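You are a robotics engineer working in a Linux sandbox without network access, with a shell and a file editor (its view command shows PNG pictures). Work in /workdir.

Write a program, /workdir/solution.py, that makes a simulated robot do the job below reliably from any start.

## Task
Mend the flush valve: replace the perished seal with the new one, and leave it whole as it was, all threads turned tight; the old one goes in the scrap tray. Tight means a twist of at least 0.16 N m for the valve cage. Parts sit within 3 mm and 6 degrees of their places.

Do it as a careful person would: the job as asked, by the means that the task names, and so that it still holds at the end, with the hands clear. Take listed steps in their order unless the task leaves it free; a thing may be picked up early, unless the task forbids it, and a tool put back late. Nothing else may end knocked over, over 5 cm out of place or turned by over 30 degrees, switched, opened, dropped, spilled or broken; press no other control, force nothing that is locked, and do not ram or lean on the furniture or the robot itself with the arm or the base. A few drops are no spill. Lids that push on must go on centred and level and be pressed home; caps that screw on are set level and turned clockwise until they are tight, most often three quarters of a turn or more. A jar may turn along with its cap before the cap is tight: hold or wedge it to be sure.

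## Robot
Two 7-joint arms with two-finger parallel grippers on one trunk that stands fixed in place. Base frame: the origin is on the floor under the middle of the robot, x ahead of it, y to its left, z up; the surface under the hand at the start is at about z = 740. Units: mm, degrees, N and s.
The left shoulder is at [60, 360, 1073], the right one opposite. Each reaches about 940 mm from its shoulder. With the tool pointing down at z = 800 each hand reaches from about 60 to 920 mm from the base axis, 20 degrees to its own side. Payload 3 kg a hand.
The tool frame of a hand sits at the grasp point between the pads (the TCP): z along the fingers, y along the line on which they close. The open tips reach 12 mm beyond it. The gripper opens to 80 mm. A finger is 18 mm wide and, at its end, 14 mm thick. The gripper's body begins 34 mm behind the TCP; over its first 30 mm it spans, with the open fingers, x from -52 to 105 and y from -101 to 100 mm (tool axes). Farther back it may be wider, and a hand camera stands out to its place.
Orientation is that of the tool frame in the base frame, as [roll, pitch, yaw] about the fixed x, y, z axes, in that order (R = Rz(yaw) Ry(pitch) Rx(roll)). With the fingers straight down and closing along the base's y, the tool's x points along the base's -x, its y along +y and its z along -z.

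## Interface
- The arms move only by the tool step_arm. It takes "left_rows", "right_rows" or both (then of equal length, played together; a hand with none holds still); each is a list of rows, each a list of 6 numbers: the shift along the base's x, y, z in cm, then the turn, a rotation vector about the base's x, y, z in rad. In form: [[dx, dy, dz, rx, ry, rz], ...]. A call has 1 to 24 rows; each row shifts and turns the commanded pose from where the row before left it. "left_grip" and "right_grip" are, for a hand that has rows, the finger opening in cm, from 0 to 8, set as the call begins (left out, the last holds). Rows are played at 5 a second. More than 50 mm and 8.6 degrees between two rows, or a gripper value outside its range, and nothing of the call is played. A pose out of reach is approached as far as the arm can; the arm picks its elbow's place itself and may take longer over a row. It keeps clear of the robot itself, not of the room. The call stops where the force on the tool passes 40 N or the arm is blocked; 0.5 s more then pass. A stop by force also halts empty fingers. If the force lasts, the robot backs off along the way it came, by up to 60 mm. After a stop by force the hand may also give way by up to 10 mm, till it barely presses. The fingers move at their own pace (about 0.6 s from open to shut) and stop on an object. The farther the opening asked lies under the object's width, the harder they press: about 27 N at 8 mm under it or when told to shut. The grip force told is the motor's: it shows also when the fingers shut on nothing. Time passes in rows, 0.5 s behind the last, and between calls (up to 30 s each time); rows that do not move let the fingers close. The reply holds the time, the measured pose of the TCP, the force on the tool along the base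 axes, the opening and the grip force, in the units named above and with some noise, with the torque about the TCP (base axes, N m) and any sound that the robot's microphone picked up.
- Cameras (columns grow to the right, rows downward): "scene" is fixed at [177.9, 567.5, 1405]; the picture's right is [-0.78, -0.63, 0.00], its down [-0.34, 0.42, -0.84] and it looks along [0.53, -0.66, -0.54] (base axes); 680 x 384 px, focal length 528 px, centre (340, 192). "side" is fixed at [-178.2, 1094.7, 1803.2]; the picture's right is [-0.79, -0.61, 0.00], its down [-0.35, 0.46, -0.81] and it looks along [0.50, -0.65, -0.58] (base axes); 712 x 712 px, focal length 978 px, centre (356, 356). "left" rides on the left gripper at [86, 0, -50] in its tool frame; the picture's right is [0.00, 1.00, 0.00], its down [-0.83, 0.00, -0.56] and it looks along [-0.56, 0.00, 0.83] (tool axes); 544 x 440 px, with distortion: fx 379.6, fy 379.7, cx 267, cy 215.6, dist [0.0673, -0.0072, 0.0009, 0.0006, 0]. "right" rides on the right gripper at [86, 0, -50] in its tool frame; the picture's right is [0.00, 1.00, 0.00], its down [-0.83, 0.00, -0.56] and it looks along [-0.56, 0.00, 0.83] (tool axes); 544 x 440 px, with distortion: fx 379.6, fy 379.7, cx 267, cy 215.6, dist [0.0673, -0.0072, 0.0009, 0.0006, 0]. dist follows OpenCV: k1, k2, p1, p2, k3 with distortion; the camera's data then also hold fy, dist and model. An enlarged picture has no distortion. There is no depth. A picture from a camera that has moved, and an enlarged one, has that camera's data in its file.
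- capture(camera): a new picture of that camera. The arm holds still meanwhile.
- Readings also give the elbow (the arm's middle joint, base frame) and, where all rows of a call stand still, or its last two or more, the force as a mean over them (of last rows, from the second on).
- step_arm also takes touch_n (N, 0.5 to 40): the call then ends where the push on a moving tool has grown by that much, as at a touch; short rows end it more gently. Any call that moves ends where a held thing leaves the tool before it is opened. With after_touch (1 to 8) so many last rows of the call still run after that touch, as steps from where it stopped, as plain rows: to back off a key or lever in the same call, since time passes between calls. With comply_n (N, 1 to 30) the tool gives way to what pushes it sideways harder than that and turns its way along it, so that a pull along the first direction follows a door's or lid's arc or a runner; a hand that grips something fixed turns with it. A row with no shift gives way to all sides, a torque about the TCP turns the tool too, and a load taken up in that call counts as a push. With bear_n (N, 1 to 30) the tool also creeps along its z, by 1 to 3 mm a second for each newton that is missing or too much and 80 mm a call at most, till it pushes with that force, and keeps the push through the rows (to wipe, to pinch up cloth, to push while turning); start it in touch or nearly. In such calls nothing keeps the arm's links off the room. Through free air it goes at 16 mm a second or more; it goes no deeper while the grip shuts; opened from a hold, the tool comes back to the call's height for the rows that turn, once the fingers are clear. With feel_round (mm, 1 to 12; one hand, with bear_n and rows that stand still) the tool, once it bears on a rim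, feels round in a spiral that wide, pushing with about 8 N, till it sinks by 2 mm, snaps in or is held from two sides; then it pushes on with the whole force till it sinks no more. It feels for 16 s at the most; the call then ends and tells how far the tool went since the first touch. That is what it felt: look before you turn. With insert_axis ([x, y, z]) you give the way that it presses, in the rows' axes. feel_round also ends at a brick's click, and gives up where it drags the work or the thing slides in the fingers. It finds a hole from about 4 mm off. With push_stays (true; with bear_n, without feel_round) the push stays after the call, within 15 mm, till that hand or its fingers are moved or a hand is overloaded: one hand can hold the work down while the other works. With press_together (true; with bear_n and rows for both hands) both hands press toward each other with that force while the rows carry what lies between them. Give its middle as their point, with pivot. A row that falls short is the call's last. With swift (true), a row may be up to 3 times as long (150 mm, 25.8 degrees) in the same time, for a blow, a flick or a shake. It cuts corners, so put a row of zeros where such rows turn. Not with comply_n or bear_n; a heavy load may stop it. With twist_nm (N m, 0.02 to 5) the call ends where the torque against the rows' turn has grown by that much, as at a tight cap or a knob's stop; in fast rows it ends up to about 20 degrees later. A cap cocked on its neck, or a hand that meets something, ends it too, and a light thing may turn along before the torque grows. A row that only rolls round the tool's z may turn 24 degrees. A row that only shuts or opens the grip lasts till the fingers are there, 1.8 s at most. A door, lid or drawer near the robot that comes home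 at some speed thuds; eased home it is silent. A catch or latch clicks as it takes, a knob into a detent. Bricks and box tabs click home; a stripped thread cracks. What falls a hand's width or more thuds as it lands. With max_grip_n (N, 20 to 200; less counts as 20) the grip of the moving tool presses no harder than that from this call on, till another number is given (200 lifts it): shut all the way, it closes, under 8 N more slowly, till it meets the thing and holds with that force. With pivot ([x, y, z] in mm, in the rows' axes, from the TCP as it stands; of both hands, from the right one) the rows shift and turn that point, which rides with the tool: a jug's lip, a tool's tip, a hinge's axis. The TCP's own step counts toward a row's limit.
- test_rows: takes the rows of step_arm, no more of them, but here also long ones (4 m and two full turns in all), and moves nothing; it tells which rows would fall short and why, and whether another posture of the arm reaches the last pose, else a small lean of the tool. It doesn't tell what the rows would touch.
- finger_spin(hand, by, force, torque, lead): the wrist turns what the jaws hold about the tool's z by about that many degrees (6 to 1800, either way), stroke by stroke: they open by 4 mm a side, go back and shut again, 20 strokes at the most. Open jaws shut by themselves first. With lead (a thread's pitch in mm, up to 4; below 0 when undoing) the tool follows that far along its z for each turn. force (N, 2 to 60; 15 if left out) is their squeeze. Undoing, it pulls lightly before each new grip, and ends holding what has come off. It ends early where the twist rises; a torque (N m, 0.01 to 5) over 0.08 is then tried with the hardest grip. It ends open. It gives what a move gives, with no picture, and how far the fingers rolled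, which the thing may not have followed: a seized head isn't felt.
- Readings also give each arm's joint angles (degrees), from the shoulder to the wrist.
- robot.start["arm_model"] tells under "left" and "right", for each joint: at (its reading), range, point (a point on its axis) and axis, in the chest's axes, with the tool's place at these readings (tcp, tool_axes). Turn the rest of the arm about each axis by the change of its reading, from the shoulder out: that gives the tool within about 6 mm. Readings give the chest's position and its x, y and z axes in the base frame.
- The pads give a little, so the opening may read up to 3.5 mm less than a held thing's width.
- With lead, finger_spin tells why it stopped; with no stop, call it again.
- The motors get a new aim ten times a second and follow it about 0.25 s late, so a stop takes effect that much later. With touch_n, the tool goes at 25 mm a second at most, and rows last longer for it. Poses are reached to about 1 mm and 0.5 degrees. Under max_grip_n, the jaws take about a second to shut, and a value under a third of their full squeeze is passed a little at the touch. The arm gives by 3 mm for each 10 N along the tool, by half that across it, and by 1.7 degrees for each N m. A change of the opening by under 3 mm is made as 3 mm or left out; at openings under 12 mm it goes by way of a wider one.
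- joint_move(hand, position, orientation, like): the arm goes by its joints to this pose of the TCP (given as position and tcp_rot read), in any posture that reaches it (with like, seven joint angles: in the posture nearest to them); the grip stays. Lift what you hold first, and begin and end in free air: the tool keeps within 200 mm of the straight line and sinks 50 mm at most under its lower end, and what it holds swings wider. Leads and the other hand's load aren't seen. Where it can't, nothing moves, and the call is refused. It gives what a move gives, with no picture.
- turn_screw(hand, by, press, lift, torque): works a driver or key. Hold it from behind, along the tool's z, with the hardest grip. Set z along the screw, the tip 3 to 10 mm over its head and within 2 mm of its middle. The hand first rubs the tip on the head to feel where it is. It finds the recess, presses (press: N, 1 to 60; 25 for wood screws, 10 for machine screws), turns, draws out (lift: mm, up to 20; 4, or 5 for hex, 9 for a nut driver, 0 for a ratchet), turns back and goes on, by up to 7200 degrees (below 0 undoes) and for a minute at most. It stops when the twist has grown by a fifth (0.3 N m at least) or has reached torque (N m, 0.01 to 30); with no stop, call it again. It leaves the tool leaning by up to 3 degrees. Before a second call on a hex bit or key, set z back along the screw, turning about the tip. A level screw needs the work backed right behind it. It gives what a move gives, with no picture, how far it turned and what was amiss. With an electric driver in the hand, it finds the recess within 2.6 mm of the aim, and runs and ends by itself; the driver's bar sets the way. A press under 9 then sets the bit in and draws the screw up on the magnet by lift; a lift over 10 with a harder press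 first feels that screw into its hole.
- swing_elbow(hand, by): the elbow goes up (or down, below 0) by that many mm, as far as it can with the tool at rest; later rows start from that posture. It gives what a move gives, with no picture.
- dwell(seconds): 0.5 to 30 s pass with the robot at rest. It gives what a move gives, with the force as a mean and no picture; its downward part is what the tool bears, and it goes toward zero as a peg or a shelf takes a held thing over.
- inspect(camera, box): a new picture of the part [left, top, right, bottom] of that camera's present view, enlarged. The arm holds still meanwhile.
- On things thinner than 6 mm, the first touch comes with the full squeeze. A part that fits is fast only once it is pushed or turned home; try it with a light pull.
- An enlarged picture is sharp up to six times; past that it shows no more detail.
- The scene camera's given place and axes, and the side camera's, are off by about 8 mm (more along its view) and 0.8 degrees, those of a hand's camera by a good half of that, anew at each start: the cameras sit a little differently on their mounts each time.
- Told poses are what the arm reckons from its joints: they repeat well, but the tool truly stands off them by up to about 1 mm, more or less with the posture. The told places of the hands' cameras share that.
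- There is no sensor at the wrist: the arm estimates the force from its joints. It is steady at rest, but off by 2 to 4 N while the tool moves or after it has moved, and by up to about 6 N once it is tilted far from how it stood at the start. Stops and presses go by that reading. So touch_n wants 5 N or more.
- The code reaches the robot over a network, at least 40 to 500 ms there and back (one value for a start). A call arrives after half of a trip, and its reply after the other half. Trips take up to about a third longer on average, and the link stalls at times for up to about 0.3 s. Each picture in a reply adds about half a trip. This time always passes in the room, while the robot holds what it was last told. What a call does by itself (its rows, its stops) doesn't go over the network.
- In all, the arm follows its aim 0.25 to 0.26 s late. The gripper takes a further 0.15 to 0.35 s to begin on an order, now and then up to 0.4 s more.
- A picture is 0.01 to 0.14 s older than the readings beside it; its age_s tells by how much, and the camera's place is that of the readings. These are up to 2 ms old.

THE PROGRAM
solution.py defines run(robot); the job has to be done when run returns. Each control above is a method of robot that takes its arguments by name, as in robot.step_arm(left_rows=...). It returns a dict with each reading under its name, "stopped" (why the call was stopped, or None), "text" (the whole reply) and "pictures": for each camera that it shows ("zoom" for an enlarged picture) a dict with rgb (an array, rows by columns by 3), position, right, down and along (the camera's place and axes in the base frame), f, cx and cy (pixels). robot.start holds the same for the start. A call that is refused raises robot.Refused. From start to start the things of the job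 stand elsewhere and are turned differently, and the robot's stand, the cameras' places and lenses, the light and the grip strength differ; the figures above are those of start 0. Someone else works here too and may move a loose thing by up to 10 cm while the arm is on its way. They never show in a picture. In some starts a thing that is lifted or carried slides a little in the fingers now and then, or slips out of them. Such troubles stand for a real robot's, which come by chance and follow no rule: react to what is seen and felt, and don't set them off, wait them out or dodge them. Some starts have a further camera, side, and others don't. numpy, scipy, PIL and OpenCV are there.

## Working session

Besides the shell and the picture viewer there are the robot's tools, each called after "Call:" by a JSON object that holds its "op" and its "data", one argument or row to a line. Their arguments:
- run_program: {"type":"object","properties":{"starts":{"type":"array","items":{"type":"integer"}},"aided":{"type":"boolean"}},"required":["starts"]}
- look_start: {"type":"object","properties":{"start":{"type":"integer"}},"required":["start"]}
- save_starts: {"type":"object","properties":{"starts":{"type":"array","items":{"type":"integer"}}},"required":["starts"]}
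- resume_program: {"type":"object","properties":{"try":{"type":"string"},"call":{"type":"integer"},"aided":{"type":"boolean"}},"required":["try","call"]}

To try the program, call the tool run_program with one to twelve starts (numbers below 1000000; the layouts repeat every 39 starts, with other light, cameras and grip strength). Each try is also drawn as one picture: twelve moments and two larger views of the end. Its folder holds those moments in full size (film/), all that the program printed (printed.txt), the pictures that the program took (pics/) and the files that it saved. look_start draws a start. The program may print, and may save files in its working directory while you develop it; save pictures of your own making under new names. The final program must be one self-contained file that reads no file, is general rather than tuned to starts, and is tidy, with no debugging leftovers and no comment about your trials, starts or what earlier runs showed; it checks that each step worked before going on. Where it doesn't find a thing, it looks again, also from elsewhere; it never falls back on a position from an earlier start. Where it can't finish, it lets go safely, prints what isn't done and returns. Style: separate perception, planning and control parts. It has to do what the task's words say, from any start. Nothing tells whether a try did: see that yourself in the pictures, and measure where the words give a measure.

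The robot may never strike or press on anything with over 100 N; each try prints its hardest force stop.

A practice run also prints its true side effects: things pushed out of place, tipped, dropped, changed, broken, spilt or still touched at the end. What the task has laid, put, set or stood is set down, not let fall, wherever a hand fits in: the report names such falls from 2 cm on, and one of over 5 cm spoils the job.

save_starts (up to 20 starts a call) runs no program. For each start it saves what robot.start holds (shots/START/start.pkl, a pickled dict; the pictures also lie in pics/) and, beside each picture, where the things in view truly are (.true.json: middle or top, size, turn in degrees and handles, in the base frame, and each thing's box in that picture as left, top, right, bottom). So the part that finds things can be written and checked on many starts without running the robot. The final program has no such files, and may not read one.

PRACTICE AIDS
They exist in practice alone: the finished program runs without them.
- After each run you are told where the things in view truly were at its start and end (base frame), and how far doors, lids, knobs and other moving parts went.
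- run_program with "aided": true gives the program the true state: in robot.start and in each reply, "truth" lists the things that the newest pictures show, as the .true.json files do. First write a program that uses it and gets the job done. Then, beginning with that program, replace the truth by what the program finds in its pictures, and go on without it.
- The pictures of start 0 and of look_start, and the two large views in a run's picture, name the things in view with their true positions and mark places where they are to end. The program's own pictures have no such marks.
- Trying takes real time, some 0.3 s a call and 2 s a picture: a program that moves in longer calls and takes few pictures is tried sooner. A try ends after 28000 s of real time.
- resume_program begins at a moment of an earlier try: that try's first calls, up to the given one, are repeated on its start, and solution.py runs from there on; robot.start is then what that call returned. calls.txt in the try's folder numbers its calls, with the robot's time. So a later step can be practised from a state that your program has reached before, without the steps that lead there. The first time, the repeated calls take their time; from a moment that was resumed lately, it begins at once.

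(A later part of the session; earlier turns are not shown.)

```bash
cd /workdir && cat src/c_planning.py src/d_control.py
```

```text
# ------------------------------------------------------------------- planning

Pose = namedtuple("Pose", "position rotation")
Grip = namedtuple("Grip", "pose tilt")

OPEN_FOR_SEAL = 69.0
TILTS = [0, 10, -10, 18, -18, -28, -38]


def attitude(heading, tilt=0.0, spin=0.0):
    """The tool pointing down, tilted toward a heading and then spun about its own axis."""
    return Rotation.from_euler("ZYZ", [heading, 180 - tilt, spin], degrees=True)


def side_pose(axis, heading, z, back=0.0):
    """The tool level, camera on top, pointing at an upright axis from some way back."""
    return Pose(at(axis, z) - back * heading_vector(heading), attitude(heading, 90, 180))


def grip_pose(centre, heading, tilt):
    """The fingers astride a flat seal, their tips just above what it lies on."""
    rise = 12 * np.cos(np.radians(tilt)) + 9 * abs(np.sin(np.radians(tilt))) - 3.8
    return Pose(centre + rise * UP, attitude(heading, tilt))


def raised(pose, by):
    return Pose(pose.position + by * UP, pose.rotation)


def between(a, b, share):
    turn = (b.rotation * a.rotation.inv()).as_rotvec()
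    return Pose(a.position + share * (b.position - a.position), Rotation.from_rotvec(share * turn) * a.rotation)


def hand_underside():
    """Points on the underside of the open hand with its camera, in the tool frame."""
    gap = OPEN_FOR_SEAL / 2
    faces = [((-20, 20), (-101, 101), -34), ((-32, 32), (-101, 101), -62), ((-53, -20), (-21, 21), -54),
             ((90, 106), (-23, 23), -35), ((64, 116), (-23, 23), -55), ((20, 70), (-12, 12), -72),
             ((-55, 55), (-55, 55), -105)]
    for side in (1, -1):
        for thickness, z in ((14, 12), (20, -12), (27, -30)):
            faces.append(((-9, 9), (side * gap, side * (gap + thickness)), z))
    return np.array([(x, y, z) for xs, ys, z in faces
                     for x in np.linspace(*xs, int(abs(xs[1] - xs[0])) // 8 + 2)
                     for y in np.linspace(*ys, int(abs(ys[1] - ys[0])) // 8 + 2)])


HAND_UNDERSIDE = hand_underside()


class Reach:
    """What one arm can reach, judged by the distance from its shoulder to its wrist."""

    FLANGE, WRIST_OFFSET, WRIST_RADIUS, LONGEST = 207.0, 88.0, 62.0, 702.0
    CROSSING = 220.0  # how far a hand may go over to the other's side

    def __init__(self, shoulder):
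        self.shoulder, self.side = shoulder, np.sign(shoulder[1])
        self.turns = np.arange(-180, 101, 5) * self.side  # of the wrist, from the bearing

    def bearing(self, place):
        return float(np.degrees(np.arctan2(place[1] - self.shoulder[1], place[0] - self.shoulder[0])))

    def wrist(self, pose):
        """The middle of the wrist, and the direction from the tool's axis out to it."""
        axis = pose.rotation.apply(UP)
        flange = pose.position - self.FLANGE * axis
        inward = np.cross(axis, np.cross(self.shoulder - flange, axis))
        inward /= np.linalg.norm(inward)
        return flange + self.WRIST_OFFSET * inward, inward

    def wrist_underside(self, pose):
        """Points under the wrist and the end of the forearm, which bulges toward the other arm."""
        middle, inward = self.wrist(pose)
        rightward = np.cross(inward, pose.rotation.apply(UP))
        back = np.cross(rightward, UP)
        return np.array([middle + a * back + b * self.side * rightward - self.WRIST_RADIUS * UP
                         for a in range(-40, 121, 20) for b in range(-50, 126, 25)])

    def stretch(self, pose):
        return np.linalg.norm(self.wrist(pose)[0] - self.shoulder)

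    def allows(self, pose):
        return self.stretch(pose) < self.LONGEST and self.side * pose.position[1] > -self.CROSSING

    def gaze(self, target, heading, height, tilt=0):
        """A pose at this height whose camera looks at the target, tilted more where reach needs it."""
        for more in range(tilt, 36, 5):
            rotation = attitude(heading, more)
            eye, looks = rotation.apply(CAMERA_AT), rotation.apply(CAMERA_LOOKS)
            pose = Pose(target - eye - looks * (target[2] - eye[2] - height) / looks[2], rotation)
            if self.allows(pose):
                break
        return pose


class Terrain:
    """Heights of what stands on the table round the valve.

    The valve and the scrap tray are known by their shapes. Whatever else hides the
    table is taken to rise steeply from its outline.
    """

    CELL, HALF, STEEPNESS, TALLEST = 2.0, 520.0, 1.8, 270.0
    MARGINS = (16, 12, 8, 5, 3)

    def __init__(self, valve):
        self.valve = valve
        self.points = grid(valve, self.HALF, self.CELL, TABLE)
        self.bare = np.zeros(self.points.shape[:2], bool)
        self.tray = np.zeros_like(self.bare)
        self.levels, self.wrist_level = {}, None

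    def circle(self, centre, radius):
        return np.linalg.norm(self.points[..., :2] - centre[:2], axis=-1) <= radius

    def box(self, origin, xs, ys, heading=0.0, border=0.0):
        offset = self.points - origin
        x, y = offset @ heading_vector(heading), offset @ heading_vector(heading + 90)
        return (x > xs[0] - border) & (x < xs[1] + border) & (y > ys[0] - border) & (y < ys[1] + border)

    def add(self, view):
        """Note where a hand's camera sees bare table, past its own fingers and past the stack."""
        mask = view.bare_table()
        mask[int(0.7 * len(mask)):] = False
        eye = view.pose()[0]
        sight = (eye - self.points)[..., :2] * 195 / (eye[2] - TABLE)
        offset = (self.valve - self.points)[..., :2]
        share = np.clip((offset * sight).sum(axis=-1) / ((sight * sight).sum(axis=-1) + 1e-9), 0, 1)
        past_stack = np.linalg.norm(offset - sight * share[..., None], axis=-1) > 36
        self.bare |= (view.sample(mask, self.points) > 0.5) & past_stack

    def forget(self, spot, radius):
        """Take a part of the table as unknown, after something has moved there."""
        self.bare &= ~self.circle(spot, radius)

    def add_tray(self, tray):
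        self.forget(tray.middle, 80)
        self.tray = self.box(tray.middle, *[(-side / 2, side / 2) for side in TRAY_SIZE], tray.heading, border=12)

    def is_bare(self, spot, radius):
        return self.bare[self.circle(spot, radius)].mean() > 0.98

    def update(self, seals=(), target=None, stack=None):
        """Work the heights out anew.

        seals lie in the way; target is a seal to be picked up; stack is None while the
        stack stands on the valve, else the place and heading at which the right hand holds it.
        """
        hidden = ~self.bare & ~self.tray & ~self.box(self.valve, *PLATE[:2], border=8)
        if target is not None:
            hidden &= ~self.circle(target, 38)
        hidden = cv2.morphologyEx(hidden.astype(np.uint8), cv2.MORPH_OPEN, disc(2))
        rise = np.minimum(cv2.distanceTransform(hidden, cv2.DIST_L2, 5) * self.CELL * self.STEEPNESS, self.TALLEST)
        solids = [(self.box(self.valve, *PLATE[:2]), PLATE[2]), (self.tray, TRAY_TOP)]
        solids += [(self.circle(self.valve + [x, y, 0], radius), top) for x, y, radius, top in POSTS]
        solids += [(self.circle(seal, 30), TABLE + SEAL.height) for seal in seals]
        if stack is None:
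            solids += [(self.circle(self.valve, 39), TABLE + 90), (self.circle(self.valve, 29), TABLE + 195)]
        else:
            place, heading = stack
            solids += [(self.circle(place, 45), TABLE + 178),
                       (self.box(place, (-110, -30), (-103, 103), heading), TABLE + 178),
                       (self.box(place, (-330, -30), (-60, 60), heading), TABLE + 260)]
        heights = np.zeros(hidden.shape, np.float32)
        for region, top in solids:
            heights[region] = np.maximum(heights[region], top)
        self.wrist_level = cv2.dilate(heights, disc(4)) + 5
        heights = np.maximum(heights, (TABLE + rise) * hidden)
        self.levels = {m: cv2.dilate(heights, disc(round(m / self.CELL))) + m for m in self.MARGINS}

    def is_above(self, points, level):
        cells = np.round((points[:, :2] - self.points[0, 0, :2]) / self.CELL).astype(int)
        return np.all(points[:, 2] > level[tuple(np.clip(cells, 0, len(level) - 1).T)])

    def clearance(self, reach, poses):
        """How wide a margin the hand keeps in all these poses; none where its wrist would touch."""
        if not self.is_above(np.vstack([reach.wrist_underside(p) for p in poses]), self.wrist_level):
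            return 0
        points = np.vstack([p.position + p.rotation.apply(HAND_UNDERSIDE) for p in poses])
        over_table = points[np.tile(HAND_UNDERSIDE[:, 2] < 0, len(poses)), 2].min() - TABLE  # finger tips aside
        return next((m for m in self.MARGINS if over_table > m / 2 and self.is_above(points, self.levels[m])), 0)

    def route(self, reach, start, goal):
        """The lowest way up, across and down that keeps well clear."""
        for z in TABLE + np.array([0, 55, 95, 130, 175, 225, 300]):
            a, b = (raised(p, max(z - p.position[2], 0)) for p in (start, goal))
            if self.clearance(reach, [between(a, b, s) for s in np.linspace(0, 1, 30)]) >= 12:
                break
        return [pose for pose, end in ((a, start), (b, goal)) if z > end.position[2] + 1] + [goal]


def rest_pose(reach):
    """Where a hand waits, high up on its own side."""
    return Pose(np.array([470, 520 * reach.side, OVERHEAD + 50]), attitude(-20 * reach.side))


def plan_grip(terrain, reach, centre, tilts, heading=None):
    """The best way to stand astride a seal, or None; the first of the tilts is preferred."""
    bearing = reach.bearing(centre)
    liked = bearing if heading is None else heading
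    choices = sorted((0.03 * abs(bearing + turn - liked) + (tilt != tilts[0]) * (3 + 0.25 * abs(tilt)), turn, tilt)
                     for tilt in tilts for turn in reach.turns)
    best, least = None, np.inf
    for cost, turn, tilt in choices:
        if cost >= least:
            break
        poses = [raised(grip_pose(centre, bearing + turn, tilt), by) for by in (0, 40, 80)]
        margin = all(map(reach.allows, poses)) and terrain.clearance(reach, poses)
        if margin and cost + 45 / margin - 2.8 < least:
            best, least = Grip(poses[0], tilt), cost + 45 / margin - 2.8
    return best


def plan_slide(terrain, reach, centre):
    """The poses between which a hemmed-in seal, pinched off its middle, slides into the open; or None."""
    bearing = reach.bearing(centre)
    for offset, tilt, turn, sign in product((5, 10, 15), TILTS, sorted(reach.turns, key=abs), (-1, 1)):
        outward = sign * heading_vector(bearing + turn)
        way = [grip_pose(centre + (offset + far) * outward, bearing + turn, tilt) for far in (0, 25, 50)]
        poses = [raised(pose, by) for pose in way for by in (0, 40, 80)]
        if all(map(reach.allows, poses)) and terrain.clearance(reach, poses):
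            return way[0], way[-1]
    return None


def plan_rest(terrain, reach, other_reach, tilt, seals):
    """A free place on the table for a seal, within reach of the other hand too if may be, and the grip there."""
    roomy = [*product((-180, -215, -250), range(-60, 181, 30)), *product((-80, -30), (200, 250))]
    cramped = [(-80, 150), (-30, 150)]
    places = [at(terrain.valve + [x, y, 0], SEAL_ON_TABLE) for x, y in sorted(roomy, key=np.linalg.norm) + cramped]
    for place in sorted(places, key=lambda p: not other_reach.allows(grip_pose(p, other_reach.bearing(p), 10))):
        if terrain.is_bare(place, 50) and all(apart(place, seal) > 100 for seal in seals):
            grip = plan_grip(terrain, reach, place, [tilt], heading=-50 * reach.side)
            if grip and terrain.clearance(reach, [grip.pose]) >= 12:
                return place, grip
    raise Trouble("there is no free place to lay a seal down")


def plan_park(view, reach, valve, seals):
    """A free place and a heading for the right hand to hold the stack at, away from the seals."""
    heading = -15.0
    places = [valve + [x, y, 0] for x, y in
              ((-150, -270), (-145, -230), (-140, -190), (-190, -250), (-190, -190), (-110, -170), (-150, -340))]
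    places = [p for p in places if reach.stretch(side_pose(p, heading, TUBE_GRIP)) > 265 and is_free(view, p, 48)]
    if not places:
        raise Trouble("there is no free place to hold the stack")
    return max(places, key=lambda p: min([220] + [apart(p, seal) for seal in seals])), heading


# -------------------------------------------------------------------- control

STILL = np.zeros(6)

# Joint angles that pick the arm's posture, with the tool down and with it level.
POSTURES = {("left", "down"): [0, 20, 0, 100, 0, 60, 0], ("left", "level"): [-15, 40, 40, 110, 115, 50, 10],
            ("right", "down"): [0, 0, 0, 110, 0, 70, 10], ("right", "level"): [60, 15, -18, 125, -125, 60, -28]}


class Link:
    """The robot with its latest readings."""

    def __init__(self, robot):
        self.robot, self.readings = robot, robot.start

    def call(self, name, **arguments):
        try:
            reply = getattr(self.robot, name)(**arguments)
        except self.robot.Refused as refusal:
            raise Trouble(f"{name} was refused: {refusal}") from refusal
        self.readings = {**self.readings, **reply}
        return reply


class Arm:
    """One arm with its hand and its camera."""

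    def __init__(self, link, side):
        self.link, self.side = link, side
        self.model = link.readings["arm_model"][side]
        self.reach = Reach(np.add(link.readings["chest position"], self.model["point"][0]))
        self.gains, self.mount = white_balance(link.readings["pictures"][side]), np.zeros(6)

    def read(self, name):
        return np.array(self.link.readings[f"{self.side}_{name}"], float)

    @property
    def pose(self):
        return Pose(self.read("position"), Rotation.from_euler("xyz", self.read("tcp_rot"), degrees=True))

    @property
    def width(self):
        return float(self.read("width"))

    @property
    def closing_line(self):
        return self.pose.rotation.apply([0, 1, 0])

    def look(self):
        """A picture from the hand's camera, once the arm has settled."""
        self.link.call("dwell", seconds=0.5)
        return View(self.link.call("capture", camera=self.side)["pictures"][self.side], self.gains, self.mount)

    def way_to(self, goal):
        """Shift and rotation vector from the present pose to another, the way round that the wrist allows."""
        now = self.pose
        turn = (goal.rotation * now.rotation.inv()).as_rotvec()
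        wrist_axis = now.rotation.apply(np.dot(self.model["tool_axes"], self.model["axis"][-1]))
        lowest, highest = self.model["range"][-1]
        wrist_angle = self.read("joint angles")[-1] + np.degrees(turn @ wrist_axis)
        if np.linalg.norm(turn) > 1.5 and not lowest < wrist_angle < highest:
            turn *= 1 - 2 * np.pi / np.linalg.norm(turn)
        return np.r_[goal.position - now.position, turn]

    def play(self, rows, opening=None, **guards):
        """Play rows of shifts and rotation vectors; returns why they were stopped, or None."""
        arguments = {f"{self.side}_rows": (np.array(rows) / [10, 10, 10, 1, 1, 1]).tolist(), **guards}
        if opening is not None:
            arguments[f"{self.side}_grip"] = opening / 10
        return self.link.call("step_arm", **arguments)["stopped"]

    def grip(self, opening, most=200):
        self.play([STILL], opening, max_grip_n=most)

    def feels_seal(self):
        """Whether a squeezed seal pushes back on the fingers."""
        self.link.call("dwell", seconds=0.5)
        return self.width > SEAL_SQUEEZE - 6 and self.read("grasp_force") > 2

    def move(self, goal, opening=None, step=40.0, **guards):
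        """Set out straight for a pose; returns why the hand was stopped, or None."""
        way = self.way_to(goal)
        count = int(max(np.linalg.norm(way[:3]) / step, np.degrees(np.linalg.norm(way[3:])) / 8)) + 1
        for done in range(0, count, 24):
            stop = self.play([way / count] * min(24, count - done), opening, **guards)
            if stop:
                return stop
        return None

    def go(self, goal, opening=None, step=40.0, within=3.0):
        """Go straight to a pose through free air, and make sure of the arrival."""
        force = self.read("force")
        for _ in range(4):
            stop = self.move(goal, opening, step)
            if stop and "left the tool" in stop:
                print(f"Something has slipped from the {self.side} hand.")
            elif stop:
                raise Trouble(f"the {self.side} arm was stopped: {stop}")
            way = self.way_to(goal)
            miss, twist = np.linalg.norm(way[:3]), np.degrees(np.linalg.norm(way[3:]))
            if miss <= within and twist < 2 or np.linalg.norm(self.read("force") - force) > 14:
                break
        if miss > max(within, 3) or twist > 4:
            raise Trouble(f"the {self.side} arm falls {miss:.0f} mm short of a pose")

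    def rise_to(self, z):
        if self.pose.position[2] < z - 20:
            self.move(raised(self.pose, z - self.pose.position[2]))

    def feel_way(self, goal, touch):
        """Go gently to a pose; tells whether it was reached without meeting anything firm."""
        for _ in range(5):
            before = np.linalg.norm(self.way_to(goal)[:3])
            stop = self.move(goal, step=4, touch_n=touch)
            left = np.linalg.norm(self.way_to(goal)[:3])
            if not stop or left < 2.5:
                return True
            if before - left < 4 or "limit" in stop:
                break
        return False

    def change_posture(self, goal, posture):
        """Go by the joints to a pose in free air, or to one a little higher, with the tool down or level."""
        with warnings.catch_warnings():
            warnings.simplefilter("ignore")  # a level tool has no unique roll and yaw
            angles = goal.rotation.as_euler("xyz", degrees=True).tolist()
        outward = heading_vector(self.reach.bearing(goal.position))
        for out, up in ((0, 0), (40, 30), (80, 60), (0, 90), (140, 100), (-60, 60)):
            with suppress(Trouble):
                stop = self.link.call("joint_move", hand=self.side, orientation=angles,
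                                      position=(goal.position + out * outward + up * UP).tolist(),
                                      like=POSTURES[self.side, posture])["stopped"]
                break
        else:
            raise Trouble(f"the {self.side} arm finds no way to hold its tool {posture}")
        if stop:
            raise Trouble(f"the {self.side} arm was stopped: {stop}")

    def let_go(self):
        """Set down whatever the hand holds, open it, and take it back and up."""
        if self.width < 58:
            self.move(Pose(at(self.pose.position, TABLE + 14), self.pose.rotation), step=5, touch_n=8)
        self.grip(min(self.width + 14, 80))
        if self.pose.position[2] < OVERHEAD - 40:
            position, rotation = self.pose
            self.move(Pose(position - 90 * rotation.apply(UP), rotation), step=20)
            self.rise_to(OVERHEAD)


class Wrench:
    """The left hand turning the cage from the side, stroke by stroke."""

    STROKE, OPEN = 47.0, 72.0

    def __init__(self, arm, axis):
        self.arm, self.axis = arm, axis
        self.anticlockwise_end = arm.reach.bearing(axis) - 8
        self.clockwise_end = self.anticlockwise_end - self.STROKE
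        self.middle = self.clockwise_end + 20
        self.drift = np.zeros(6)
        self.thread = 0.0  # the angle it took to get the cage off

    def pose(self, heading, back=0.0, z=CAGE_GRIP):
        return side_pose(self.axis, heading, z, back)

    def stand_by(self):
        """Come level in front of the cage."""
        self.arm.rise_to(OVERHEAD + 20)
        self.arm.change_posture(self.pose(self.middle, 140, OVERHEAD + 10), "level")
        self.arm.go(self.pose(self.middle, 90), opening=78, step=30)

    def engage(self, heading):
        self.arm.go(self.pose(self.middle), step=15)
        self.arm.go(self.pose(heading), within=1)
        self.drift = np.zeros(6)

    def withdraw(self):
        self.arm.grip(78)
        self.arm.go(self.pose(self.middle))
        self.arm.go(self.pose(self.middle, 90), step=25)

    def leave(self):
        self.arm.go(self.pose(self.middle, 140, OVERHEAD + 10))
        self.arm.change_posture(rest_pose(self.arm.reach), "down")

    def turning(self, angle, count):
        """Rows that turn by an angle and follow the thread."""
        return [np.array([0, 0, THREAD_PITCH * angle / 360, 0, 0, np.radians(angle)]) / count] * count

    def check_hold(self):
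        if abs(self.arm.width - CAGE_WIDTH) > 4:
            raise Trouble("the fingers did not close on the cage")

    def stroke(self, angle):
        """Shut the fingers and turn; returns why the hand was stopped, or None."""
        stop = self.arm.play([STILL] * 4 + self.turning(angle, 7), opening=0)
        self.check_hold()
        return stop

    def rewind(self, heading, lead_in=0.0):
        """Open the fingers and swing back, the last bit the way the next stroke will go.

        A hand that grips cannot tell where it would stand free, so the place is
        corrected by what was left over after the last swing.
        """
        goal = self.pose(heading)
        way = np.r_[self.drift[:5], self.arm.way_to(goal)[5] - np.radians(lead_in)]
        count = int(abs(np.degrees(way[5])) / 8) + 1
        rows = [STILL] * 4 + [way / count] * count + (self.turning(lead_in, 2) if lead_in else [])
        if self.arm.play(rows, opening=self.OPEN):
            self.arm.go(goal)
        self.drift = self.arm.way_to(goal)

    def comes_up(self):
        """Whether the gripped cage follows a light pull."""
        z = self.arm.pose.position[2]
        self.arm.play([np.r_[2 * UP, 0, 0, 0]] * 2 + [STILL])
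        rise = self.arm.pose.position[2] - z
        self.arm.play([np.r_[-2 * UP, 0, 0, 0]] * 2)
        return rise > 3

    def unscrew(self):
        """Turn the cage off its thread and hardly farther, so that it will come tight facing as it did."""
        self.engage(self.clockwise_end)
        self.arm.grip(0)
        self.check_hold()
        first, turned = (self.arm.closing_line[:2], self.arm.pose.position[:2]), 0.0
        for count in range(1, 31):
            before = self.arm.pose.rotation
            self.stroke(np.clip(abs(THREAD_ANGLE - turned), 6, self.STROKE))
            turned += np.degrees((self.arm.pose.rotation * before.inv()).magnitude())
            if count == 1:
                self.feel_axis(first, (self.arm.closing_line[:2], self.arm.pose.position[:2]))
            if (count >= 8 or self.thread) and self.comes_up():
                self.thread = self.thread or turned
                return
            self.rewind(self.clockwise_end)
        raise Trouble("the cage does not come off its thread")

    def feel_axis(self, *grips):
        """Each grip centres the hand on the cage along its closing line; two give the axis."""
        lines = np.array([line for line, _ in grips])
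        if abs(np.linalg.det(lines)) > 0.5:
            felt = np.linalg.solve(lines, [line @ place for line, place in grips])
            if apart(felt, self.axis) < 5:
                self.axis = at(felt, TABLE)

    def twist_held(self):
        """Turn a little more and let go; returns the twist that the cage bore, in N m."""
        self.arm.play(self.turning(-3, 3) + [STILL] * 3)
        loaded = self.arm.read("moment")[2]
        self.arm.play([STILL] * 6, opening=self.OPEN)
        return loaded - self.arm.read("moment")[2]

    def tighten(self, thread):
        """Screw the cage down, briskly at first and by feel toward the end of its thread.

        The twist readings are noisy, so their surplus over a tight twist is summed till it leaves no doubt.
        """
        self.engage(self.anticlockwise_end)
        surplus = 0.0
        for _ in range(30):
            brisk = thread > 150
            thread -= self.STROKE
            if brisk:
                if self.stroke(-self.STROKE):
                    thread = 0
            else:
                self.arm.grip(0, most=25)  # the fingers slip before the thread is strained
                self.check_hold()
                stop = self.arm.play(self.turning(-self.STROKE, 20), twist_nm=0.5)
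                twist = self.twist_held() if stop or thread < 10 else 0.0
                surplus = max(surplus + twist - TIGHT_TWIST, 0.0)
                if surplus > 0.34:
                    return
            self.rewind(self.anticlockwise_end, lead_in=0 if thread > 150 else -3)
        raise Trouble("the cage does not come tight")
```

```bash
cd /workdir && sed -n 1,320p src/e_job.py
```

```text
# -------------------------------------------------------------------- the job

# A held seal: its middle in the tool frame, the hand's tilt, and how it looked when it was gripped.
Hold = namedtuple("Hold", "offset tilt seen")

NUDGES = [np.array([x, y, 0.0]) for x, y in ((0, 0), (1.5, 0), (-1.5, 0), (0, 1.5), (0, -1.5))]
VALVE_TILTS, SEAT_HEADING = [0, 6, 12, 18], -55

REMOVE, FIT = "take the old seal out", "put the new seal in"
ASSEMBLE, SCRAP = "put the valve together, tight", "lay the old seal in the scrap tray"


class Job:
    """The steps of the job, with what is known of the things on the table."""

    def __init__(self, robot):
        self.link = Link(robot)
        self.left, self.right = Arm(self.link, "left"), Arm(self.link, "right")
        self.start_pictures = robot.start["pictures"]
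        self.to_do = [REMOVE, FIT, SCRAP]
        self.stop_ring = self.tray = self.terrain = self.wrench = None
        self.lying = {}  # where the seals on the table were last seen
        self.tight_ring = self.loose_ring = None  # the stop ring as seen on the tight cage and on the loose one
        self.tube_pose = None  # where the right hand took the tube
        self.parked = None  # place and heading at which it holds the stack aside
        self.seat_tilt = 0  # the tilt at which the left hand gets at the seat

    @property
    def valve(self):
        return at(self.stop_ring.centre, TABLE)

    @property
    def seat(self):
        return at(self.stop_ring.centre, SEAL_ON_SEAT)

    def do(self):
        self.survey()
        self.to_do.append(ASSEMBLE)
        self.open_valve()
        try:
            self.remove_old_seal()
            self.to_do.remove(REMOVE)
            self.fit_new_seal()
            self.to_do.remove(FIT)
        except Trouble as trouble:
            print(f"The seals could not be swapped: {trouble}.")
            self.left.let_go()
        if self.parked:
            self.return_stack()
        self.tighten_cage()
        self.to_do.remove(ASSEMBLE)
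        if REMOVE not in self.to_do:
            self.scrap_old_seal()
            self.to_do.remove(SCRAP)

    # Getting about and looking

    def refresh(self, target=None):
        """Bring the terrain up to date; target is the kind of seal that is to be picked up."""
        others = [place for kind, place in self.lying.items() if kind is not target]
        self.terrain.update(others, self.lying.get(target), self.parked)

    def travel(self, arm, goal, opening=None, step=40.0):
        for pose in self.terrain.route(arm.reach, arm.pose, goal)[:-1]:
            arm.go(pose, opening, step, within=8)
        arm.go(goal, opening, step)

    @staticmethod
    def look_at(arm, target, heading, height=OVERHEAD, tilt=0):
        """A picture from above everything; where the arm falls short, from as far as it gets."""
        arm.rise_to(OVERHEAD)
        arm.move(arm.reach.gaze(target, heading, height, tilt))
        return arm.look()

    def other(self, arm):
        return self.right if arm is self.left else self.left

    def search(self, arm, kind, last_seen, turn=0):
        """Look for a seal on the table, first where it was and then all about; tells whether it was found."""
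        sweeps = [(-130, 60, 0), (20, 230, 0), (110, 0, -45), (-130, -130, 0), (-120, 380, 0), (110, -30, 35)]
        side = arm.reach.side
        targets = [(self.valve + [x, side * y, 0], side * turn) for x, y, turn in sweeps]
        if last_seen is not None:
            targets.insert(0, (at(last_seen, TABLE), turn))
        for target, turn in targets:
            if side * target[1] < -arm.reach.CROSSING:
                continue
            view = self.look_at(arm, target, arm.reach.bearing(target) + turn, OVERHEAD + 20, -10)
            self.terrain.add(view)
            place = spot_seal(view, kind, SEAL_ON_TABLE, target)
            if place is not None and (kind is OLD or is_real_seal(view, place)):
                self.lying[kind] = place
                return True
        return False

    # Finding the things

    def valve_guesses(self):
        yield from rank_stop_rings([View(picture, self.left.gains) for picture in self.start_pictures.values()])
        for x, y in ((650, 150), (650, -50), (800, 100), (550, 400)):
            target = np.array([x, y, TABLE])
            view = self.look_at(self.left, target, self.left.reach.bearing(target), OVERHEAD + 100)
            yield from spot_stop_rings(view)

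    def sight_valve(self, guess):
        """Look at a green thing from two places on high; returns those views if it is the stop ring."""
        arm = self.left
        overview = self.look_at(arm, at(guess + [-40, 70, 0], TABLE), -10, OVERHEAD + 80, -15)
        places = [place for place in spot_stop_rings(overview) if apart(place, guess) < 80]
        if not places:
            return None
        self.stop_ring = Landmark(STOP_RING, places[0])
        closer = self.look_at(arm, places[0], arm.reach.bearing(places[0]) - 35)
        if not all(self.stop_ring.add(view, slack=22) for view in (overview, closer)):
            return None
        calibrate(arm.mount, [self.stop_ring])
        return [overview, closer]

    def poses_over_valve(self):
        """Poses from which the left hand sees the valve close by, from three sides."""
        reach = self.left.reach
        bearing = reach.bearing(self.valve)
        for tilt in range(0, 25, 4):
            above = Pose(self.stop_ring.centre - attitude(bearing, tilt).apply(50 * UP), attitude(bearing, tilt))
            if reach.allows(raised(above, 60)):
                break
        return [Pose(above.position, attitude(bearing, tilt, spin)) for spin in (80, 20, -40)]

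    def measure_valve(self):
        """Turn the left hand close over the stop ring, to learn its place and the camera's mount."""
        arm, poses = self.left, self.poses_over_valve()
        arm.go(raised(poses[0], 70), opening=80, within=6)
        seen = 0
        for pose in poses:
            arm.go(pose, step=20)
            seen += self.stop_ring.add(arm.look(), slack=12)
        arm.go(raised(arm.pose, 70), within=6)
        if seen < 2:
            raise Trouble("the stop ring does not show from close by")
        calibrate(arm.mount, [self.stop_ring])

    def survey(self):
        self.right.go(rest_pose(self.right.reach), within=30)
        views = first_found(map(self.sight_valve, self.valve_guesses()))
        if views is None:
            raise Trouble("the valve was not found")
        self.measure_valve()
        self.terrain, self.wrench = Terrain(self.valve), Wrench(self.left, self.valve)
        views.append(View(self.start_pictures["left"], self.left.gains, self.left.mount))
        for view in views:
            self.terrain.add(view)
        place = first_found(spot_seal(view, NEW, SEAL_ON_TABLE, self.valve) for view in views)
        if not self.search(self.left, NEW, place):
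            raise Trouble("the new seal was not found")

    # The cage and the stack

    def watch_valve(self):
        """A picture of the valve from the left, clear of the right hand."""
        rotation = attitude(-91, 28)
        eye = at(self.valve, TABLE + 125) - 320 * rotation.apply(CAMERA_LOOKS)
        self.refresh()
        self.travel(self.left, Pose(eye - rotation.apply(CAMERA_AT), rotation), opening=80)
        return self.left.look()

    def open_valve(self):
        for _ in range(3):
            self.unscrew_cage()
            if self.lift_stack():
                return
        raise Trouble("the stack does not lift off")

    def unscrew_cage(self):
        self.wrench.stand_by()
        if self.tight_ring is None:
            self.tight_ring = locate_stop_ring(self.left.look(), self.stop_ring.centre)
        if self.tight_ring is None:
            raise Trouble("the valve is not where it was measured")
        self.wrench.unscrew()
        self.wrench.withdraw()
        self.wrench.leave()

    def stack_route(self):
        """Poses of the right hand from above the valve to above the place where the stack waits."""
        place, heading = self.parked
        low = TABLE + 22 + STACK_HANG
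        return [side_pose(self.tube_pose.position, 0, TUBE_LIFTED),
                side_pose(self.valve - [112, 0, 0], -5, TUBE_LIFTED),
                side_pose(self.valve - [125, 20, 0], -5, low), side_pose(place, heading, low)]

    def check_tube(self):
        if abs(self.right.width - TUBE_WIDTH) > 4:
            raise Trouble("the right hand does not hold the tube")

    def carry_stack(self, route):
        for pose in route:
            self.right.go(pose, step=18)
            self.check_tube()

    def lift_tube(self):
        """Take the tube and raise the stack by it; where the thread holds the cage, let go again. Tells which."""
        arm = self.right
        arm.go(side_pose((self.valve + self.wrench.axis) / 2, 0, TUBE_GRIP), step=15, within=0.8)
        arm.grip(0)
        self.check_tube()
        self.tube_pose = arm.pose
        if arm.feel_way(side_pose(self.tube_pose.position, 0, TUBE_LIFTED), touch=12):
            return True
        arm.feel_way(self.tube_pose, touch=8)
        self.leave_tube()
        return False

    def leave_tube(self):
        self.right.grip(60)
        self.right.go(side_pose(self.valve, 0, TUBE_GRIP, 90), step=20)

    def retire_right_hand(self):
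        self.right.go(side_pose(self.valve, 0, OVERHEAD + 10, 130), opening=80)
        self.right.change_posture(rest_pose(self.right.reach), "down")

    def lift_stack(self):
        """Take the stack off the valve and hold it aside, its foot on the table; tells whether it came off."""
        arm = self.right
        self.loose_ring = locate_stop_ring(self.watch_valve(), self.stop_ring.centre + 6 * UP)
        if self.loose_ring is None:
            raise Trouble("the loose cage does not stand upright")
        view = self.look_at(arm, self.valve + [-130, -190, 0], 15, OVERHEAD + 60, -10)
        park = plan_park(view, arm.reach, self.valve, self.lying.values())
        arm.change_posture(side_pose(self.valve, 0, OVERHEAD + 10, 130), "level")
        arm.go(side_pose(self.valve, 0, TUBE_GRIP, 90), opening=60, step=30)
        mark = Landmark(STOP_RING, self.loose_ring, loose=1.0)
        if sum(mark.add(seen, slack=22) for seen in (view, arm.look())):
            calibrate(arm.mount, [mark])
        self.terrain.add(view)
        if not self.lift_tube():
            self.retire_right_hand()
            return False
        self.parked = park
        self.carry_stack(self.stack_route()[1:])
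        arm.feel_way(side_pose(*park, TABLE + STACK_HANG - 2), touch=10)
        return True

    def stack_slide(self):
        """How far the stack that hangs over the valve has slid, along the fingers and upward."""
        position = self.right.pose.position
        expected = self.loose_ring + [position[0] - self.tube_pose.position[0], 0, position[2] - STACK_HANG - CAGE_FOOT]
        ring = locate_stop_ring(self.left.look(), expected, loose=(12, 0.3, 12))
        return np.zeros(3) if ring is None else (ring - expected) * [1, 0, 1]

    def return_stack(self):
        arm = self.right
        self.watch_valve()
        route = self.stack_route()
        self.carry_stack(route[::-1])
        for nudge in NUDGES:
            down = Pose(self.tube_pose.position - self.stack_slide() + nudge - UP, route[0].rotation)
            above = Pose(at(down.position, route[0].position[2]), down.rotation)
            arm.go(above, step=10, within=0.8)
            if not arm.feel_way(down, touch=8):
                arm.feel_way(above, touch=15)
                continue
            self.leave_tube()
            ring = locate_stop_ring(self.left.look(), self.loose_ring)
            if ring is not None and ring[2] < self.loose_ring[2] + 2.5 or not self.lift_tube():
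                break
        else:
            raise Trouble("the stack does not go back on the valve")
        self.parked = None
        self.retire_right_hand()

    def tighten_cage(self):
        self.wrench.stand_by()
        for thread in (self.wrench.thread, 0, 0):
            self.wrench.tighten(thread)
            self.wrench.withdraw()
            ring = locate_stop_ring(self.left.look(), self.tight_ring)
            if ring is not None and abs(ring[2] - self.tight_ring[2]) < 1.5:
                break
        else:
            raise Trouble("the cage is not back at its height")
        self.wrench.leave()

    # The seals

    def seat_grip(self, tilts):
        self.refresh()
        return plan_grip(self.terrain, self.left.reach, self.seat, tilts, SEAT_HEADING)

    def find_on_valve(self, kind):
        """The place of a seal that lies anyhow on the open valve, or None."""
        self.refresh()
        views = []
        for pose in self.poses_over_valve():
            self.travel(self.left, pose, opening=80)
            views.append(self.left.look())
        return spot_on_valve(views, kind, self.valve)

    def put_down(self, arm, pose):
        """Carry a held seal to a grip pose and leave it there, unless something is in the way; tells which."""
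        self.travel(arm, raised(pose, 30), step=25)
        room = True
        if arm.feels_seal():  # empty fingers stay up, clear of a seal that has slipped out
            arm.feel_way(raised(pose, 1), touch=8)
            room = arm.pose.position[2] < pose.position[2] + 12
        if room:
            arm.grip(64)
        arm.go(raised(pose, 80), step=25)
        return room

    def lay_aside(self, arm, kind, tilt):
        """Lay a held seal on a free part of the table; tells whether it is seen there."""
        for _ in range(3):
            self.refresh()
            place, grip = plan_rest(self.terrain, arm.reach, self.other(arm).reach, tilt, self.lying.values())
            if self.put_down(arm, grip.pose):
                break
            self.terrain.forget(place, 40)
        else:
            raise Trouble("things lie where the table was free")
        place = spot_seal(arm.look(), kind, SEAL_ON_TABLE, place, 100)
```

```bash
cd /workdir && sed -n 320,620p src/e_job.py
```

```text
        place = spot_seal(arm.look(), kind, SEAL_ON_TABLE, place, 100)
        if place is not None:
            self.lying[kind] = place
        return place is not None

    def lift_off_valve(self, kind, place):
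        """Take a seal from where it lies on the valve to the table; tells whether it is seen there."""
        arm, heading, seated = self.left, SEAT_HEADING, apart(place, self.seat) < 8
        if seated:
            place = self.seat
        else:
            heading = nearest_parallel(np.degrees(np.arctan2(*(place - self.seat)[1::-1])), heading)
        if apart(place, self.seat) < 40:
            place = at(place, SEAL_ON_SEAT)  # any lower, the fingers would close on the thread
        self.refresh()
        grip = first_found(plan_grip(self.terrain, arm.reach, at(place, z), tilts, heading)
                           for z, tilts in product((place[2], SEAL_ON_SEAT + 14), (VALVE_TILTS, TILTS)))
        if grip is None:
            raise Trouble(f"the left hand cannot get at the {kind.name} on the valve")
        self.travel(arm, raised(grip.pose, 22), opening=78, step=25)
        depth = grip_pose(place, heading, grip.tilt).position[2] - 7.5
        arm.feel_way(Pose(at(grip.pose.position, depth), grip.pose.rotation), touch=8)
        arm.grip(SEAL_SQUEEZE, most=20)
        holds_valve = apart(arm.pose.position, grip.pose.position) > 9
        has_jumped = seated and arm.width < 2 * SEAL.outer - 3  # on its spigot, a seal stays round
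        if not holds_valve and not has_jumped:
            free = raised(arm.pose, 21)
            for _ in range(3):
                if not arm.move(free, step=3):
                    break
            if arm.feels_seal():
                return self.lay_aside(arm, kind, grip.tilt)
        arm.grip(78)
        return False

    def remove_old_seal(self):
        grip = self.seat_grip(VALVE_TILTS)
        if grip is None:
            raise Trouble("the left hand cannot get at the seat")
        self.seat_tilt, place = grip.tilt, self.seat
        for _ in range(6):
            if self.lift_off_valve(OLD, place):
                return
            tried, place = place, self.find_on_valve(OLD)
            if place is None or place[2] < PLATE[2] and apart(place, tried) < 8:  # it has fallen to the table
                self.search(self.left, OLD, self.valve - [100, 0, 0])
                return
        raise Trouble("the old seal does not come off")

    def slide_out(self, arm, kind):
        """Draw a seal that is hemmed in, or partly under the valve, into the open; tells whether there is a way."""
        way = plan_slide(self.terrain, arm.reach, self.lying[kind])
        if way is None:
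            return False
        start, end = way
        self.travel(arm, raised(start, 45), opening=OPEN_FOR_SEAL)
        if arm.feel_way(start, touch=7):
            arm.grip(SEAL_SQUEEZE + 8, most=20)
            arm.feel_way(end, touch=10)
            arm.grip(OPEN_FOR_SEAL)
            self.lying[kind] = self.lying[kind] + end.position - start.position
        arm.go(raised(arm.pose, 80))
        return True

    def stand_astride(self, arm, kind, tilts, heading=None, exact=False):
        """Bring the open fingers astride a seal on the table, following it if it is moved.

        Returns the grip and the seal's middle, or None where this hand cannot find it or get at it.
        With exact, the left hand measures the new seal in the same terms as the valve.
        """
        last_seen, turns = self.lying.get(kind), [0, -50, 50]
        for _ in range(10):
            if kind not in self.lying and not self.search(arm, kind, last_seen, turns[0]):
                return None
            last_seen = self.lying[kind]
            self.refresh(target=kind)
            grip = plan_grip(self.terrain, arm.reach, last_seen, tilts, heading)
            if grip is None and len(turns) == 1:
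                if not self.slide_out(arm, kind):
                    return None
                continue
            del self.lying[kind]
            if grip is None:
                del turns[0]
                continue
            self.travel(arm, raised(grip.pose, 80), opening=OPEN_FOR_SEAL)
            above = arm.look()
            place = spot_seal(above, kind, SEAL_ON_TABLE, last_seen, 130)
            if place is None:
                continue
            if apart(place, last_seen) > 7:
                self.lying[kind] = place
                continue
            mark = Landmark(SEAL, place)
            if exact and mark.add(above, slack=6):
                calibrate(arm.mount, [self.stop_ring, mark])
            down = Pose(at(mark.centre, grip.pose.position[2]), grip.pose.rotation)
            arm.go(raised(down, 30), step=16)
            if not arm.feel_way(down, touch=7):
                self.terrain.forget(place, 90)
                tilts = [tilt for tilt in tilts if tilt != grip.tilt]
            elif not exact:
                return grip, place
            elif mark.outlines and mark.add(arm.look(), slack=3):
                calibrate(arm.mount, [self.stop_ring, mark])
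                return grip, mark.centre
            arm.go(raised(down, 80))
        return None

    def pick_seal(self, arm, kind):
        """Squeeze a seal and lift it off the table; returns the hand's tilt, or None where it cannot."""
        for _ in range(4):
            stance = self.stand_astride(arm, kind, TILTS)
            if stance is None:
                break
            grip, place = stance
            arm.grip(SEAL_SQUEEZE)
            arm.go(raised(arm.pose, 18), step=6, within=6)
            if arm.feels_seal():
                return grip.tilt
            arm.grip(OPEN_FOR_SEAL)
            self.lying[kind] = place
        return None

    def pass_seal(self, arm, kind):
        """Have one hand bring a seal within reach of the other."""
        self.travel(self.other(arm), rest_pose(self.other(arm).reach))
        tilt = self.pick_seal(arm, kind)
        if tilt is None:
            raise Trouble(f"neither hand finds a way to the {kind.name}")
        self.lay_aside(arm, kind, tilt)
        self.travel(arm, rest_pose(arm.reach))

    def see_held_seal(self, offset):
        """The fit of the new seal near an offset in the left hand, in the tool frame, or None."""
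        arm = self.left
        view, pose = arm.look(), arm.pose
        centre = pose.position + pose.rotation.apply(offset)
        fit = fit_ring(Outline(view, SEAL, centre, 12, hole=True), centre, loose=(0.5, 0.5, 2), lean=3,
                       squeeze=(arm.closing_line, arm.width + 1))
        if fit is None or fit.error > 1.2:
            return None
        return Fit(*pose.rotation.inv().apply([fit.centre - pose.position, fit.normal]), fit.error)

    def held_offset(self, hold):
        """Where the held seal's middle is now, or None if it has gone, turned or slid far."""
        now = self.see_held_seal(hold.offset)
        if now is None or now.normal @ hold.seen.normal < np.cos(np.radians(5)):
            return None
        slide = (now.centre - hold.seen.centre) * [1, 0, 1]
        return hold.offset + slide if np.linalg.norm(slide) < 4 else None

    def fetch_new_seal(self):
        """Pick the new seal up so that it can go on the seat; returns the hold, or None to try again."""
        arm = self.left
        stance = self.stand_astride(arm, NEW, [self.seat_tilt] + TILTS, heading=-45, exact=True)
        if stance is None:
            self.return_stack()
            self.pass_seal(self.right, NEW)
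            self.open_valve()
            return None
        grip, centre = stance
        pose = arm.pose
        offset = pose.rotation.inv().apply(centre - pose.position) * [1, 0, 1]
        arm.grip(SEAL_SQUEEZE)
        hold = Hold(offset, grip.tilt, self.see_held_seal(offset))
        arm.go(raised(arm.pose, 35), step=8, within=6)
        if hold.seen is None or self.held_offset(hold) is None:
            self.put_down(arm, pose)
            self.lying[NEW] = centre
            return None
        if abs(grip.tilt) > 20 or self.seat_grip([grip.tilt]) is None:
            self.lay_aside(arm, NEW, grip.tilt)
            return None
        return hold

    def lower_on_seat(self, hold):
        """Set the seal on the spigot, where it springs round and drops home; tells whether it was held right."""
        arm = self.left
        rotation = self.seat_grip([hold.tilt]).pose.rotation
        self.travel(arm, Pose(self.seat + 24 * UP - rotation.apply(hold.offset), rotation), step=25)
        offset = self.held_offset(hold)
        if offset is None:
            return False
        down = Pose(at(self.seat, SEAL_ON_SPIGOT) - rotation.apply(offset), rotation)
        arm.go(raised(down, 3), step=6, within=0.8)
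        arm.move(down, step=2, touch_n=6)
        arm.grip(62)
        arm.go(raised(arm.pose, 40), step=20)
        return True

    def is_seated(self):
        """Whether the new seal is seen to lie flat and centred on its seat."""
        self.travel(self.left, raised(self.seat_grip([self.seat_tilt]).pose, 75), opening=OPEN_FOR_SEAL)
        fit = fit_ring(Outline(self.left.look(), SEAL, self.seat, 14), self.seat)
        return fit is not None and fit.error < 0.7 and apart(fit.centre, self.seat) < 2

    def fit_new_seal(self):
        arm = self.left
        for _ in range(10):
            if NEW not in self.lying:
                if self.is_seated():
                    return
                place = self.find_on_valve(NEW)
                if place is not None:
                    self.lift_off_valve(NEW, place)
                    continue
            hold = self.fetch_new_seal()
            if hold is not None and not self.lower_on_seat(hold) and arm.feels_seal():
                self.lay_aside(arm, NEW, hold.tilt)
        raise Trouble("the new seal does not go on its seat")

    # The scrap tray

    def find_tray(self):
        """Look for the tray, and return the last view; a seal on its rim blurs it, so only a clear shift counts."""
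        for x, y, turn in ((-30, -260, 0), (-60, -330, -25), (-60, -160, 20), (60, -300, 30), (-150, -450, 0)):
            target = self.valve + [x, y, 0]
            view = self.look_at(self.right, target, self.right.reach.bearing(target) + turn, OVERHEAD + 30, -10)
            tray = spot_tray(view, target)
            if tray is not None:
                break
        if self.tray is None or tray is not None and apart(tray.middle, self.tray.middle) > 20:
            self.tray = tray
        if self.tray is None:
            raise Trouble("the scrap tray was not found")
        self.terrain.add_tray(self.tray)
        self.terrain.add(view)
        return view

    def lay_in_tray(self, tilt):
        arm = self.right
        for _ in range(3):
            self.refresh()
            heading = nearest_parallel(self.tray.heading + 90, arm.reach.bearing(self.tray.middle))
            if self.put_down(arm, grip_pose(at(self.tray.middle, SEAL_IN_TRAY), heading, tilt)):
                return
            self.find_tray()
        raise Trouble("there is no room in the scrap tray")

    def lift_off_rim(self):
        """Move the old seal into the tray from where it has fallen on the rim; tells whether it was there."""
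        arm, middle = self.right, self.tray.middle
        bearing = arm.reach.bearing(middle)
        views = (self.look_at(arm, middle, bearing + turn, tilt=-10) for turn in (0, -40, 40))
        place = first_found(spot_seal(view, OLD, TRAY_TOP, middle, 105) for view in views)
        if place is None:
            return False
        self.lying[OLD] = place
        self.refresh(target=OLD)
        del self.lying[OLD]
        across_rim = nearest_parallel(self.tray.heading + 90 * np.argmax(beyond_rim(self.tray, place)), bearing)
        grip = plan_grip(self.terrain, arm.reach, place + 20 * UP, TILTS, across_rim)
        if grip is None:
            return False
        self.travel(arm, raised(grip.pose, 15), opening=78, step=25)
        arm.feel_way(raised(grip.pose, -15), touch=7)
        arm.grip(SEAL_SQUEEZE)
        arm.go(raised(arm.pose, 40), step=6, within=6)
        self.lay_in_tray(grip.tilt)
        return True

    def scrap_old_seal(self):
        self.find_tray()
        for _ in range(6):
            tilt = self.pick_seal(self.right, OLD)
            if tilt is not None:
                self.lay_in_tray(tilt)
            elif not self.lift_off_rim():
                self.pass_seal(self.left, OLD)
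                continue
            views = [self.right.look(), self.find_tray()]
            if any(shows_seal_in_tray(view, self.tray) for view in views):
                return
        raise Trouble("the old seal is not in the scrap tray")


def run(robot):
    job = Job(robot)
    try:
        job.do()
    except Trouble as trouble:
        print(f"Stopped: {trouble}.")
    for arm in (job.left, job.right):
        with suppress(Trouble):
            arm.let_go()
    print("Not done: " + "; ".join(job.to_do) + "." if job.to_do else "The valve is mended.")
```

```bash
cd /workdir && ls runs/063_start757 && cat runs/063_start757/printed.txt && tail -60 runs/063_start757/calls.txt | cut -c1-170; cat picof.py sheet.py | head -60; cat exp/resumed.py
```

```text
calls.txt
film
film.png
pics
printed.txt
solution.py
Stopped: neither hand finds a way to the old seal.
Not done: lay the old seal in the scrap tray.
427 786.6 s step_arm
428 787.9 s dwell
429 788.1 s capture
430 790.3 s step_arm
431 793.5 s step_arm
432 794.7 s dwell
433 795.0 s capture
434 797.9 s step_arm
435 799.2 s dwell
436 799.4 s capture
437 801.7 s step_arm
438 802.9 s dwell
439 803.2 s capture
440 806.0 s step_arm
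441 807.3 s dwell
442 807.6 s capture
443 810.5 s step_arm
444 811.8 s dwell
445 812.1 s capture
446 815.6 s step_arm
447 816.8 s dwell
448 817.1 s capture
449 820.7 s step_arm
450 821.9 s dwell
451 822.1 s capture
452 825.2 s step_arm
453 826.3 s step_arm
454 827.6 s dwell
455 827.9 s capture
456 830.0 s step_arm
457 832.6 s step_arm
458 833.8 s dwell
459 834.1 s capture
460 836.4 s step_arm
461 837.8 s dwell
462 838.0 s capture
463 841.2 s step_arm
464 842.6 s dwell
465 842.9 s capture
466 845.2 s step_arm
467 848.0 s step_arm
468 849.3 s dwell
469 849.5 s capture
470 852.4 s step_arm
471 853.7 s dwell
472 854.0 s capture
473 856.9 s step_arm
474 858.2 s dwell
475 858.6 s capture
476 862.0 s step_arm
477 863.3 s dwell
478 863.6 s capture
479 867.8 s step_arm
480 869.0 s dwell
481 869.3 s capture
482 873.8 s step_arm
483 875.0 s dwell
484 875.2 s capture
485 877.4 s step_arm
486 878.5 s step_arm
import sys,glob,cv2,numpy as np
ims=[]
for a in sys.argv[1:]:
    d,calls=a.split(':'); caps=[l.split()[0] for l in open(f'runs/{d}/calls.txt') if 'capture' in l]
    fs=[f for f in sorted(glob.glob(f'runs/{d}/pics/*.png')) if '/000_' not in f]
    for n in calls.split(','):
        f=fs[caps.index(n)]; im=cv2.resize(cv2.imread(f),(326,264),interpolation=cv2.INTER_AREA)
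        cv2.putText(im,d[-3:]+' C'+n+' '+f.split('/')[-1][:5],(4,16),0,0.5,(0,0,255),1); ims.append(im)
while len(ims)%4: ims.append(np.zeros_like(ims[0]))
cv2.imwrite('/tmp/a.png',np.vstack([np.hstack(ims[i:i+4]) for i in range(0,len(ims),4)]))
import sys,cv2,numpy as np
ims=[]
for a in sys.argv[1:]:
    d,names=a.split(':')
    for n in names.split(','):
        im=cv2.resize(cv2.imread(f'runs/{d}/pics/{n}.png'),(326,264))
        cv2.putText(im,d[-3:]+' '+n,(4,16),0,0.5,(0,0,255),1); ims.append(im)
while len(ims)%4: ims.append(np.zeros_like(ims[0]))
cv2.imwrite('/tmp/a.png',np.vstack([np.hstack(ims[i:i+4]) for i in range(0,len(ims),4)]))


ARM_MODEL = {'left': {'at': [6.42, -20.68, 6.52, 123.76, 2.27, 76.81, 11.89], 'range': [[-164.0, 164.0], [-99.0, 99.0], [-164.0, 164.0], [6.0, 174.0], [-164.0, 164.0], [-33.0, 179.0], [-209.0, 119.0]], 'point': [[60.0, 360.0, 0.0], [60.0, 360.0, 0.0], [-50.9, 372.5, 295.6], [24.3, 354.6, 324.6], [407.7, 269.7, 317.2], [407.7, 269.7, 317.2], [493.8, 251.6, 210.2]], 'axis': [[0.0, 0.0, -1.0], [0.1117, 0.9937, 0.0], [0.3509, -0.0395, -0.9356], [0.2166, 0.9754, 0.0401], [-0.9524, 0.2021, 0.2282], [0.208, 0.9781, 0.0016], [-0.0002, -0.0016, 1.0]], 'slides': [False, False, False, False, False, False, False], 'tcp': [493.8, 251.8, 110.2], 'tool_axes': [[-1.0, 0.002, -0.0002], [0.002, 1.0, 0.0016], [0.0002, 0.0016, -1.0]]}, 'right': {'at': [8.55, -10.44, 5.68, 118.62, 1.06, 71.84, 13.91], 'range': [[-164.0, 164.0], [-99.0, 99.0], [-164.0, 164.0], [6.0, 174.0], [-164.0, 164.0], [-33.0, 179.0], [-209.0, 119.0]], 'point': [[60.0, -360.0, 0.0], [60.0, -360.0, 0.0], [3.4, -368.5, 310.8], [82.0, -348.4, 325.6], [460.9, -253.8, 283.8], [460.9, -253.8, 283.8], [546.2, -232.8, 176.7]], 'axis': [[0.0, 0.0, 1.0], [-0.1487, 0.9889, 0.0], [-0.1791, -0.0269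, 0.9835], [-0.2442, 0.9696, -0.0179], [0.9224, 0.2266, -0.3129], [-0.2387, 0.9711, -0.0004], [-0.0011, -0.0007, -1.0]], 'slides': [False, False, False, False, False, False, False], 'tcp': [546.1, -232.9, 76.7], 'tool_axes': [[-1.0, 0.0018, 0.0011], [0.0018, 1.0, -0.0007], [-0.0011, -0.0007, -1.0]]}}


class Resumed:
    def __init__(self, robot):
        self._r = robot; pics = {}; st = dict(robot.start)
        for c in ('scene', 'left', 'right'):
            r = robot.capture(camera=c); pics.update(r['pictures']); st.update(r)
        st.setdefault('chest position', [0, 0, 1073.1])
        self.start = {**st, 'arm_model': ARM_MODEL, 'pictures': pics}
    def __getattr__(self, n): return getattr(self._r, n)
```

```bash
cd /workdir && grep capture runs/063_start757/calls.txt | awk '{print $1}' | tr '\n' ' '; python3 picof.py 063_start757:113,124,127,131 2>&1 | tail -1; ls runs/063_start757/pics | wc -l
```

```text
4 7 11 14 17 22 26 78 81 85 104 107 110 121 124 127 131 134 138 141 144 149 159 162 168 176 217 222 225 228 231 234 237 240 243 247 251 254 257 260 263 266 269 273 277 280 283 286 289 292 295 299 303 306 309 312 315 318 321 325 329 332 335 338 341 344 347 351 355 358 361 364 367 370 373 377 381 384 387 390 393 396 399 403 407 410 413 416 419 422 425 429 433 436 439 442 445 448 451 455 459 462 465 469 472 475 478 481 484 ValueError: '113' is not in list
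226
```

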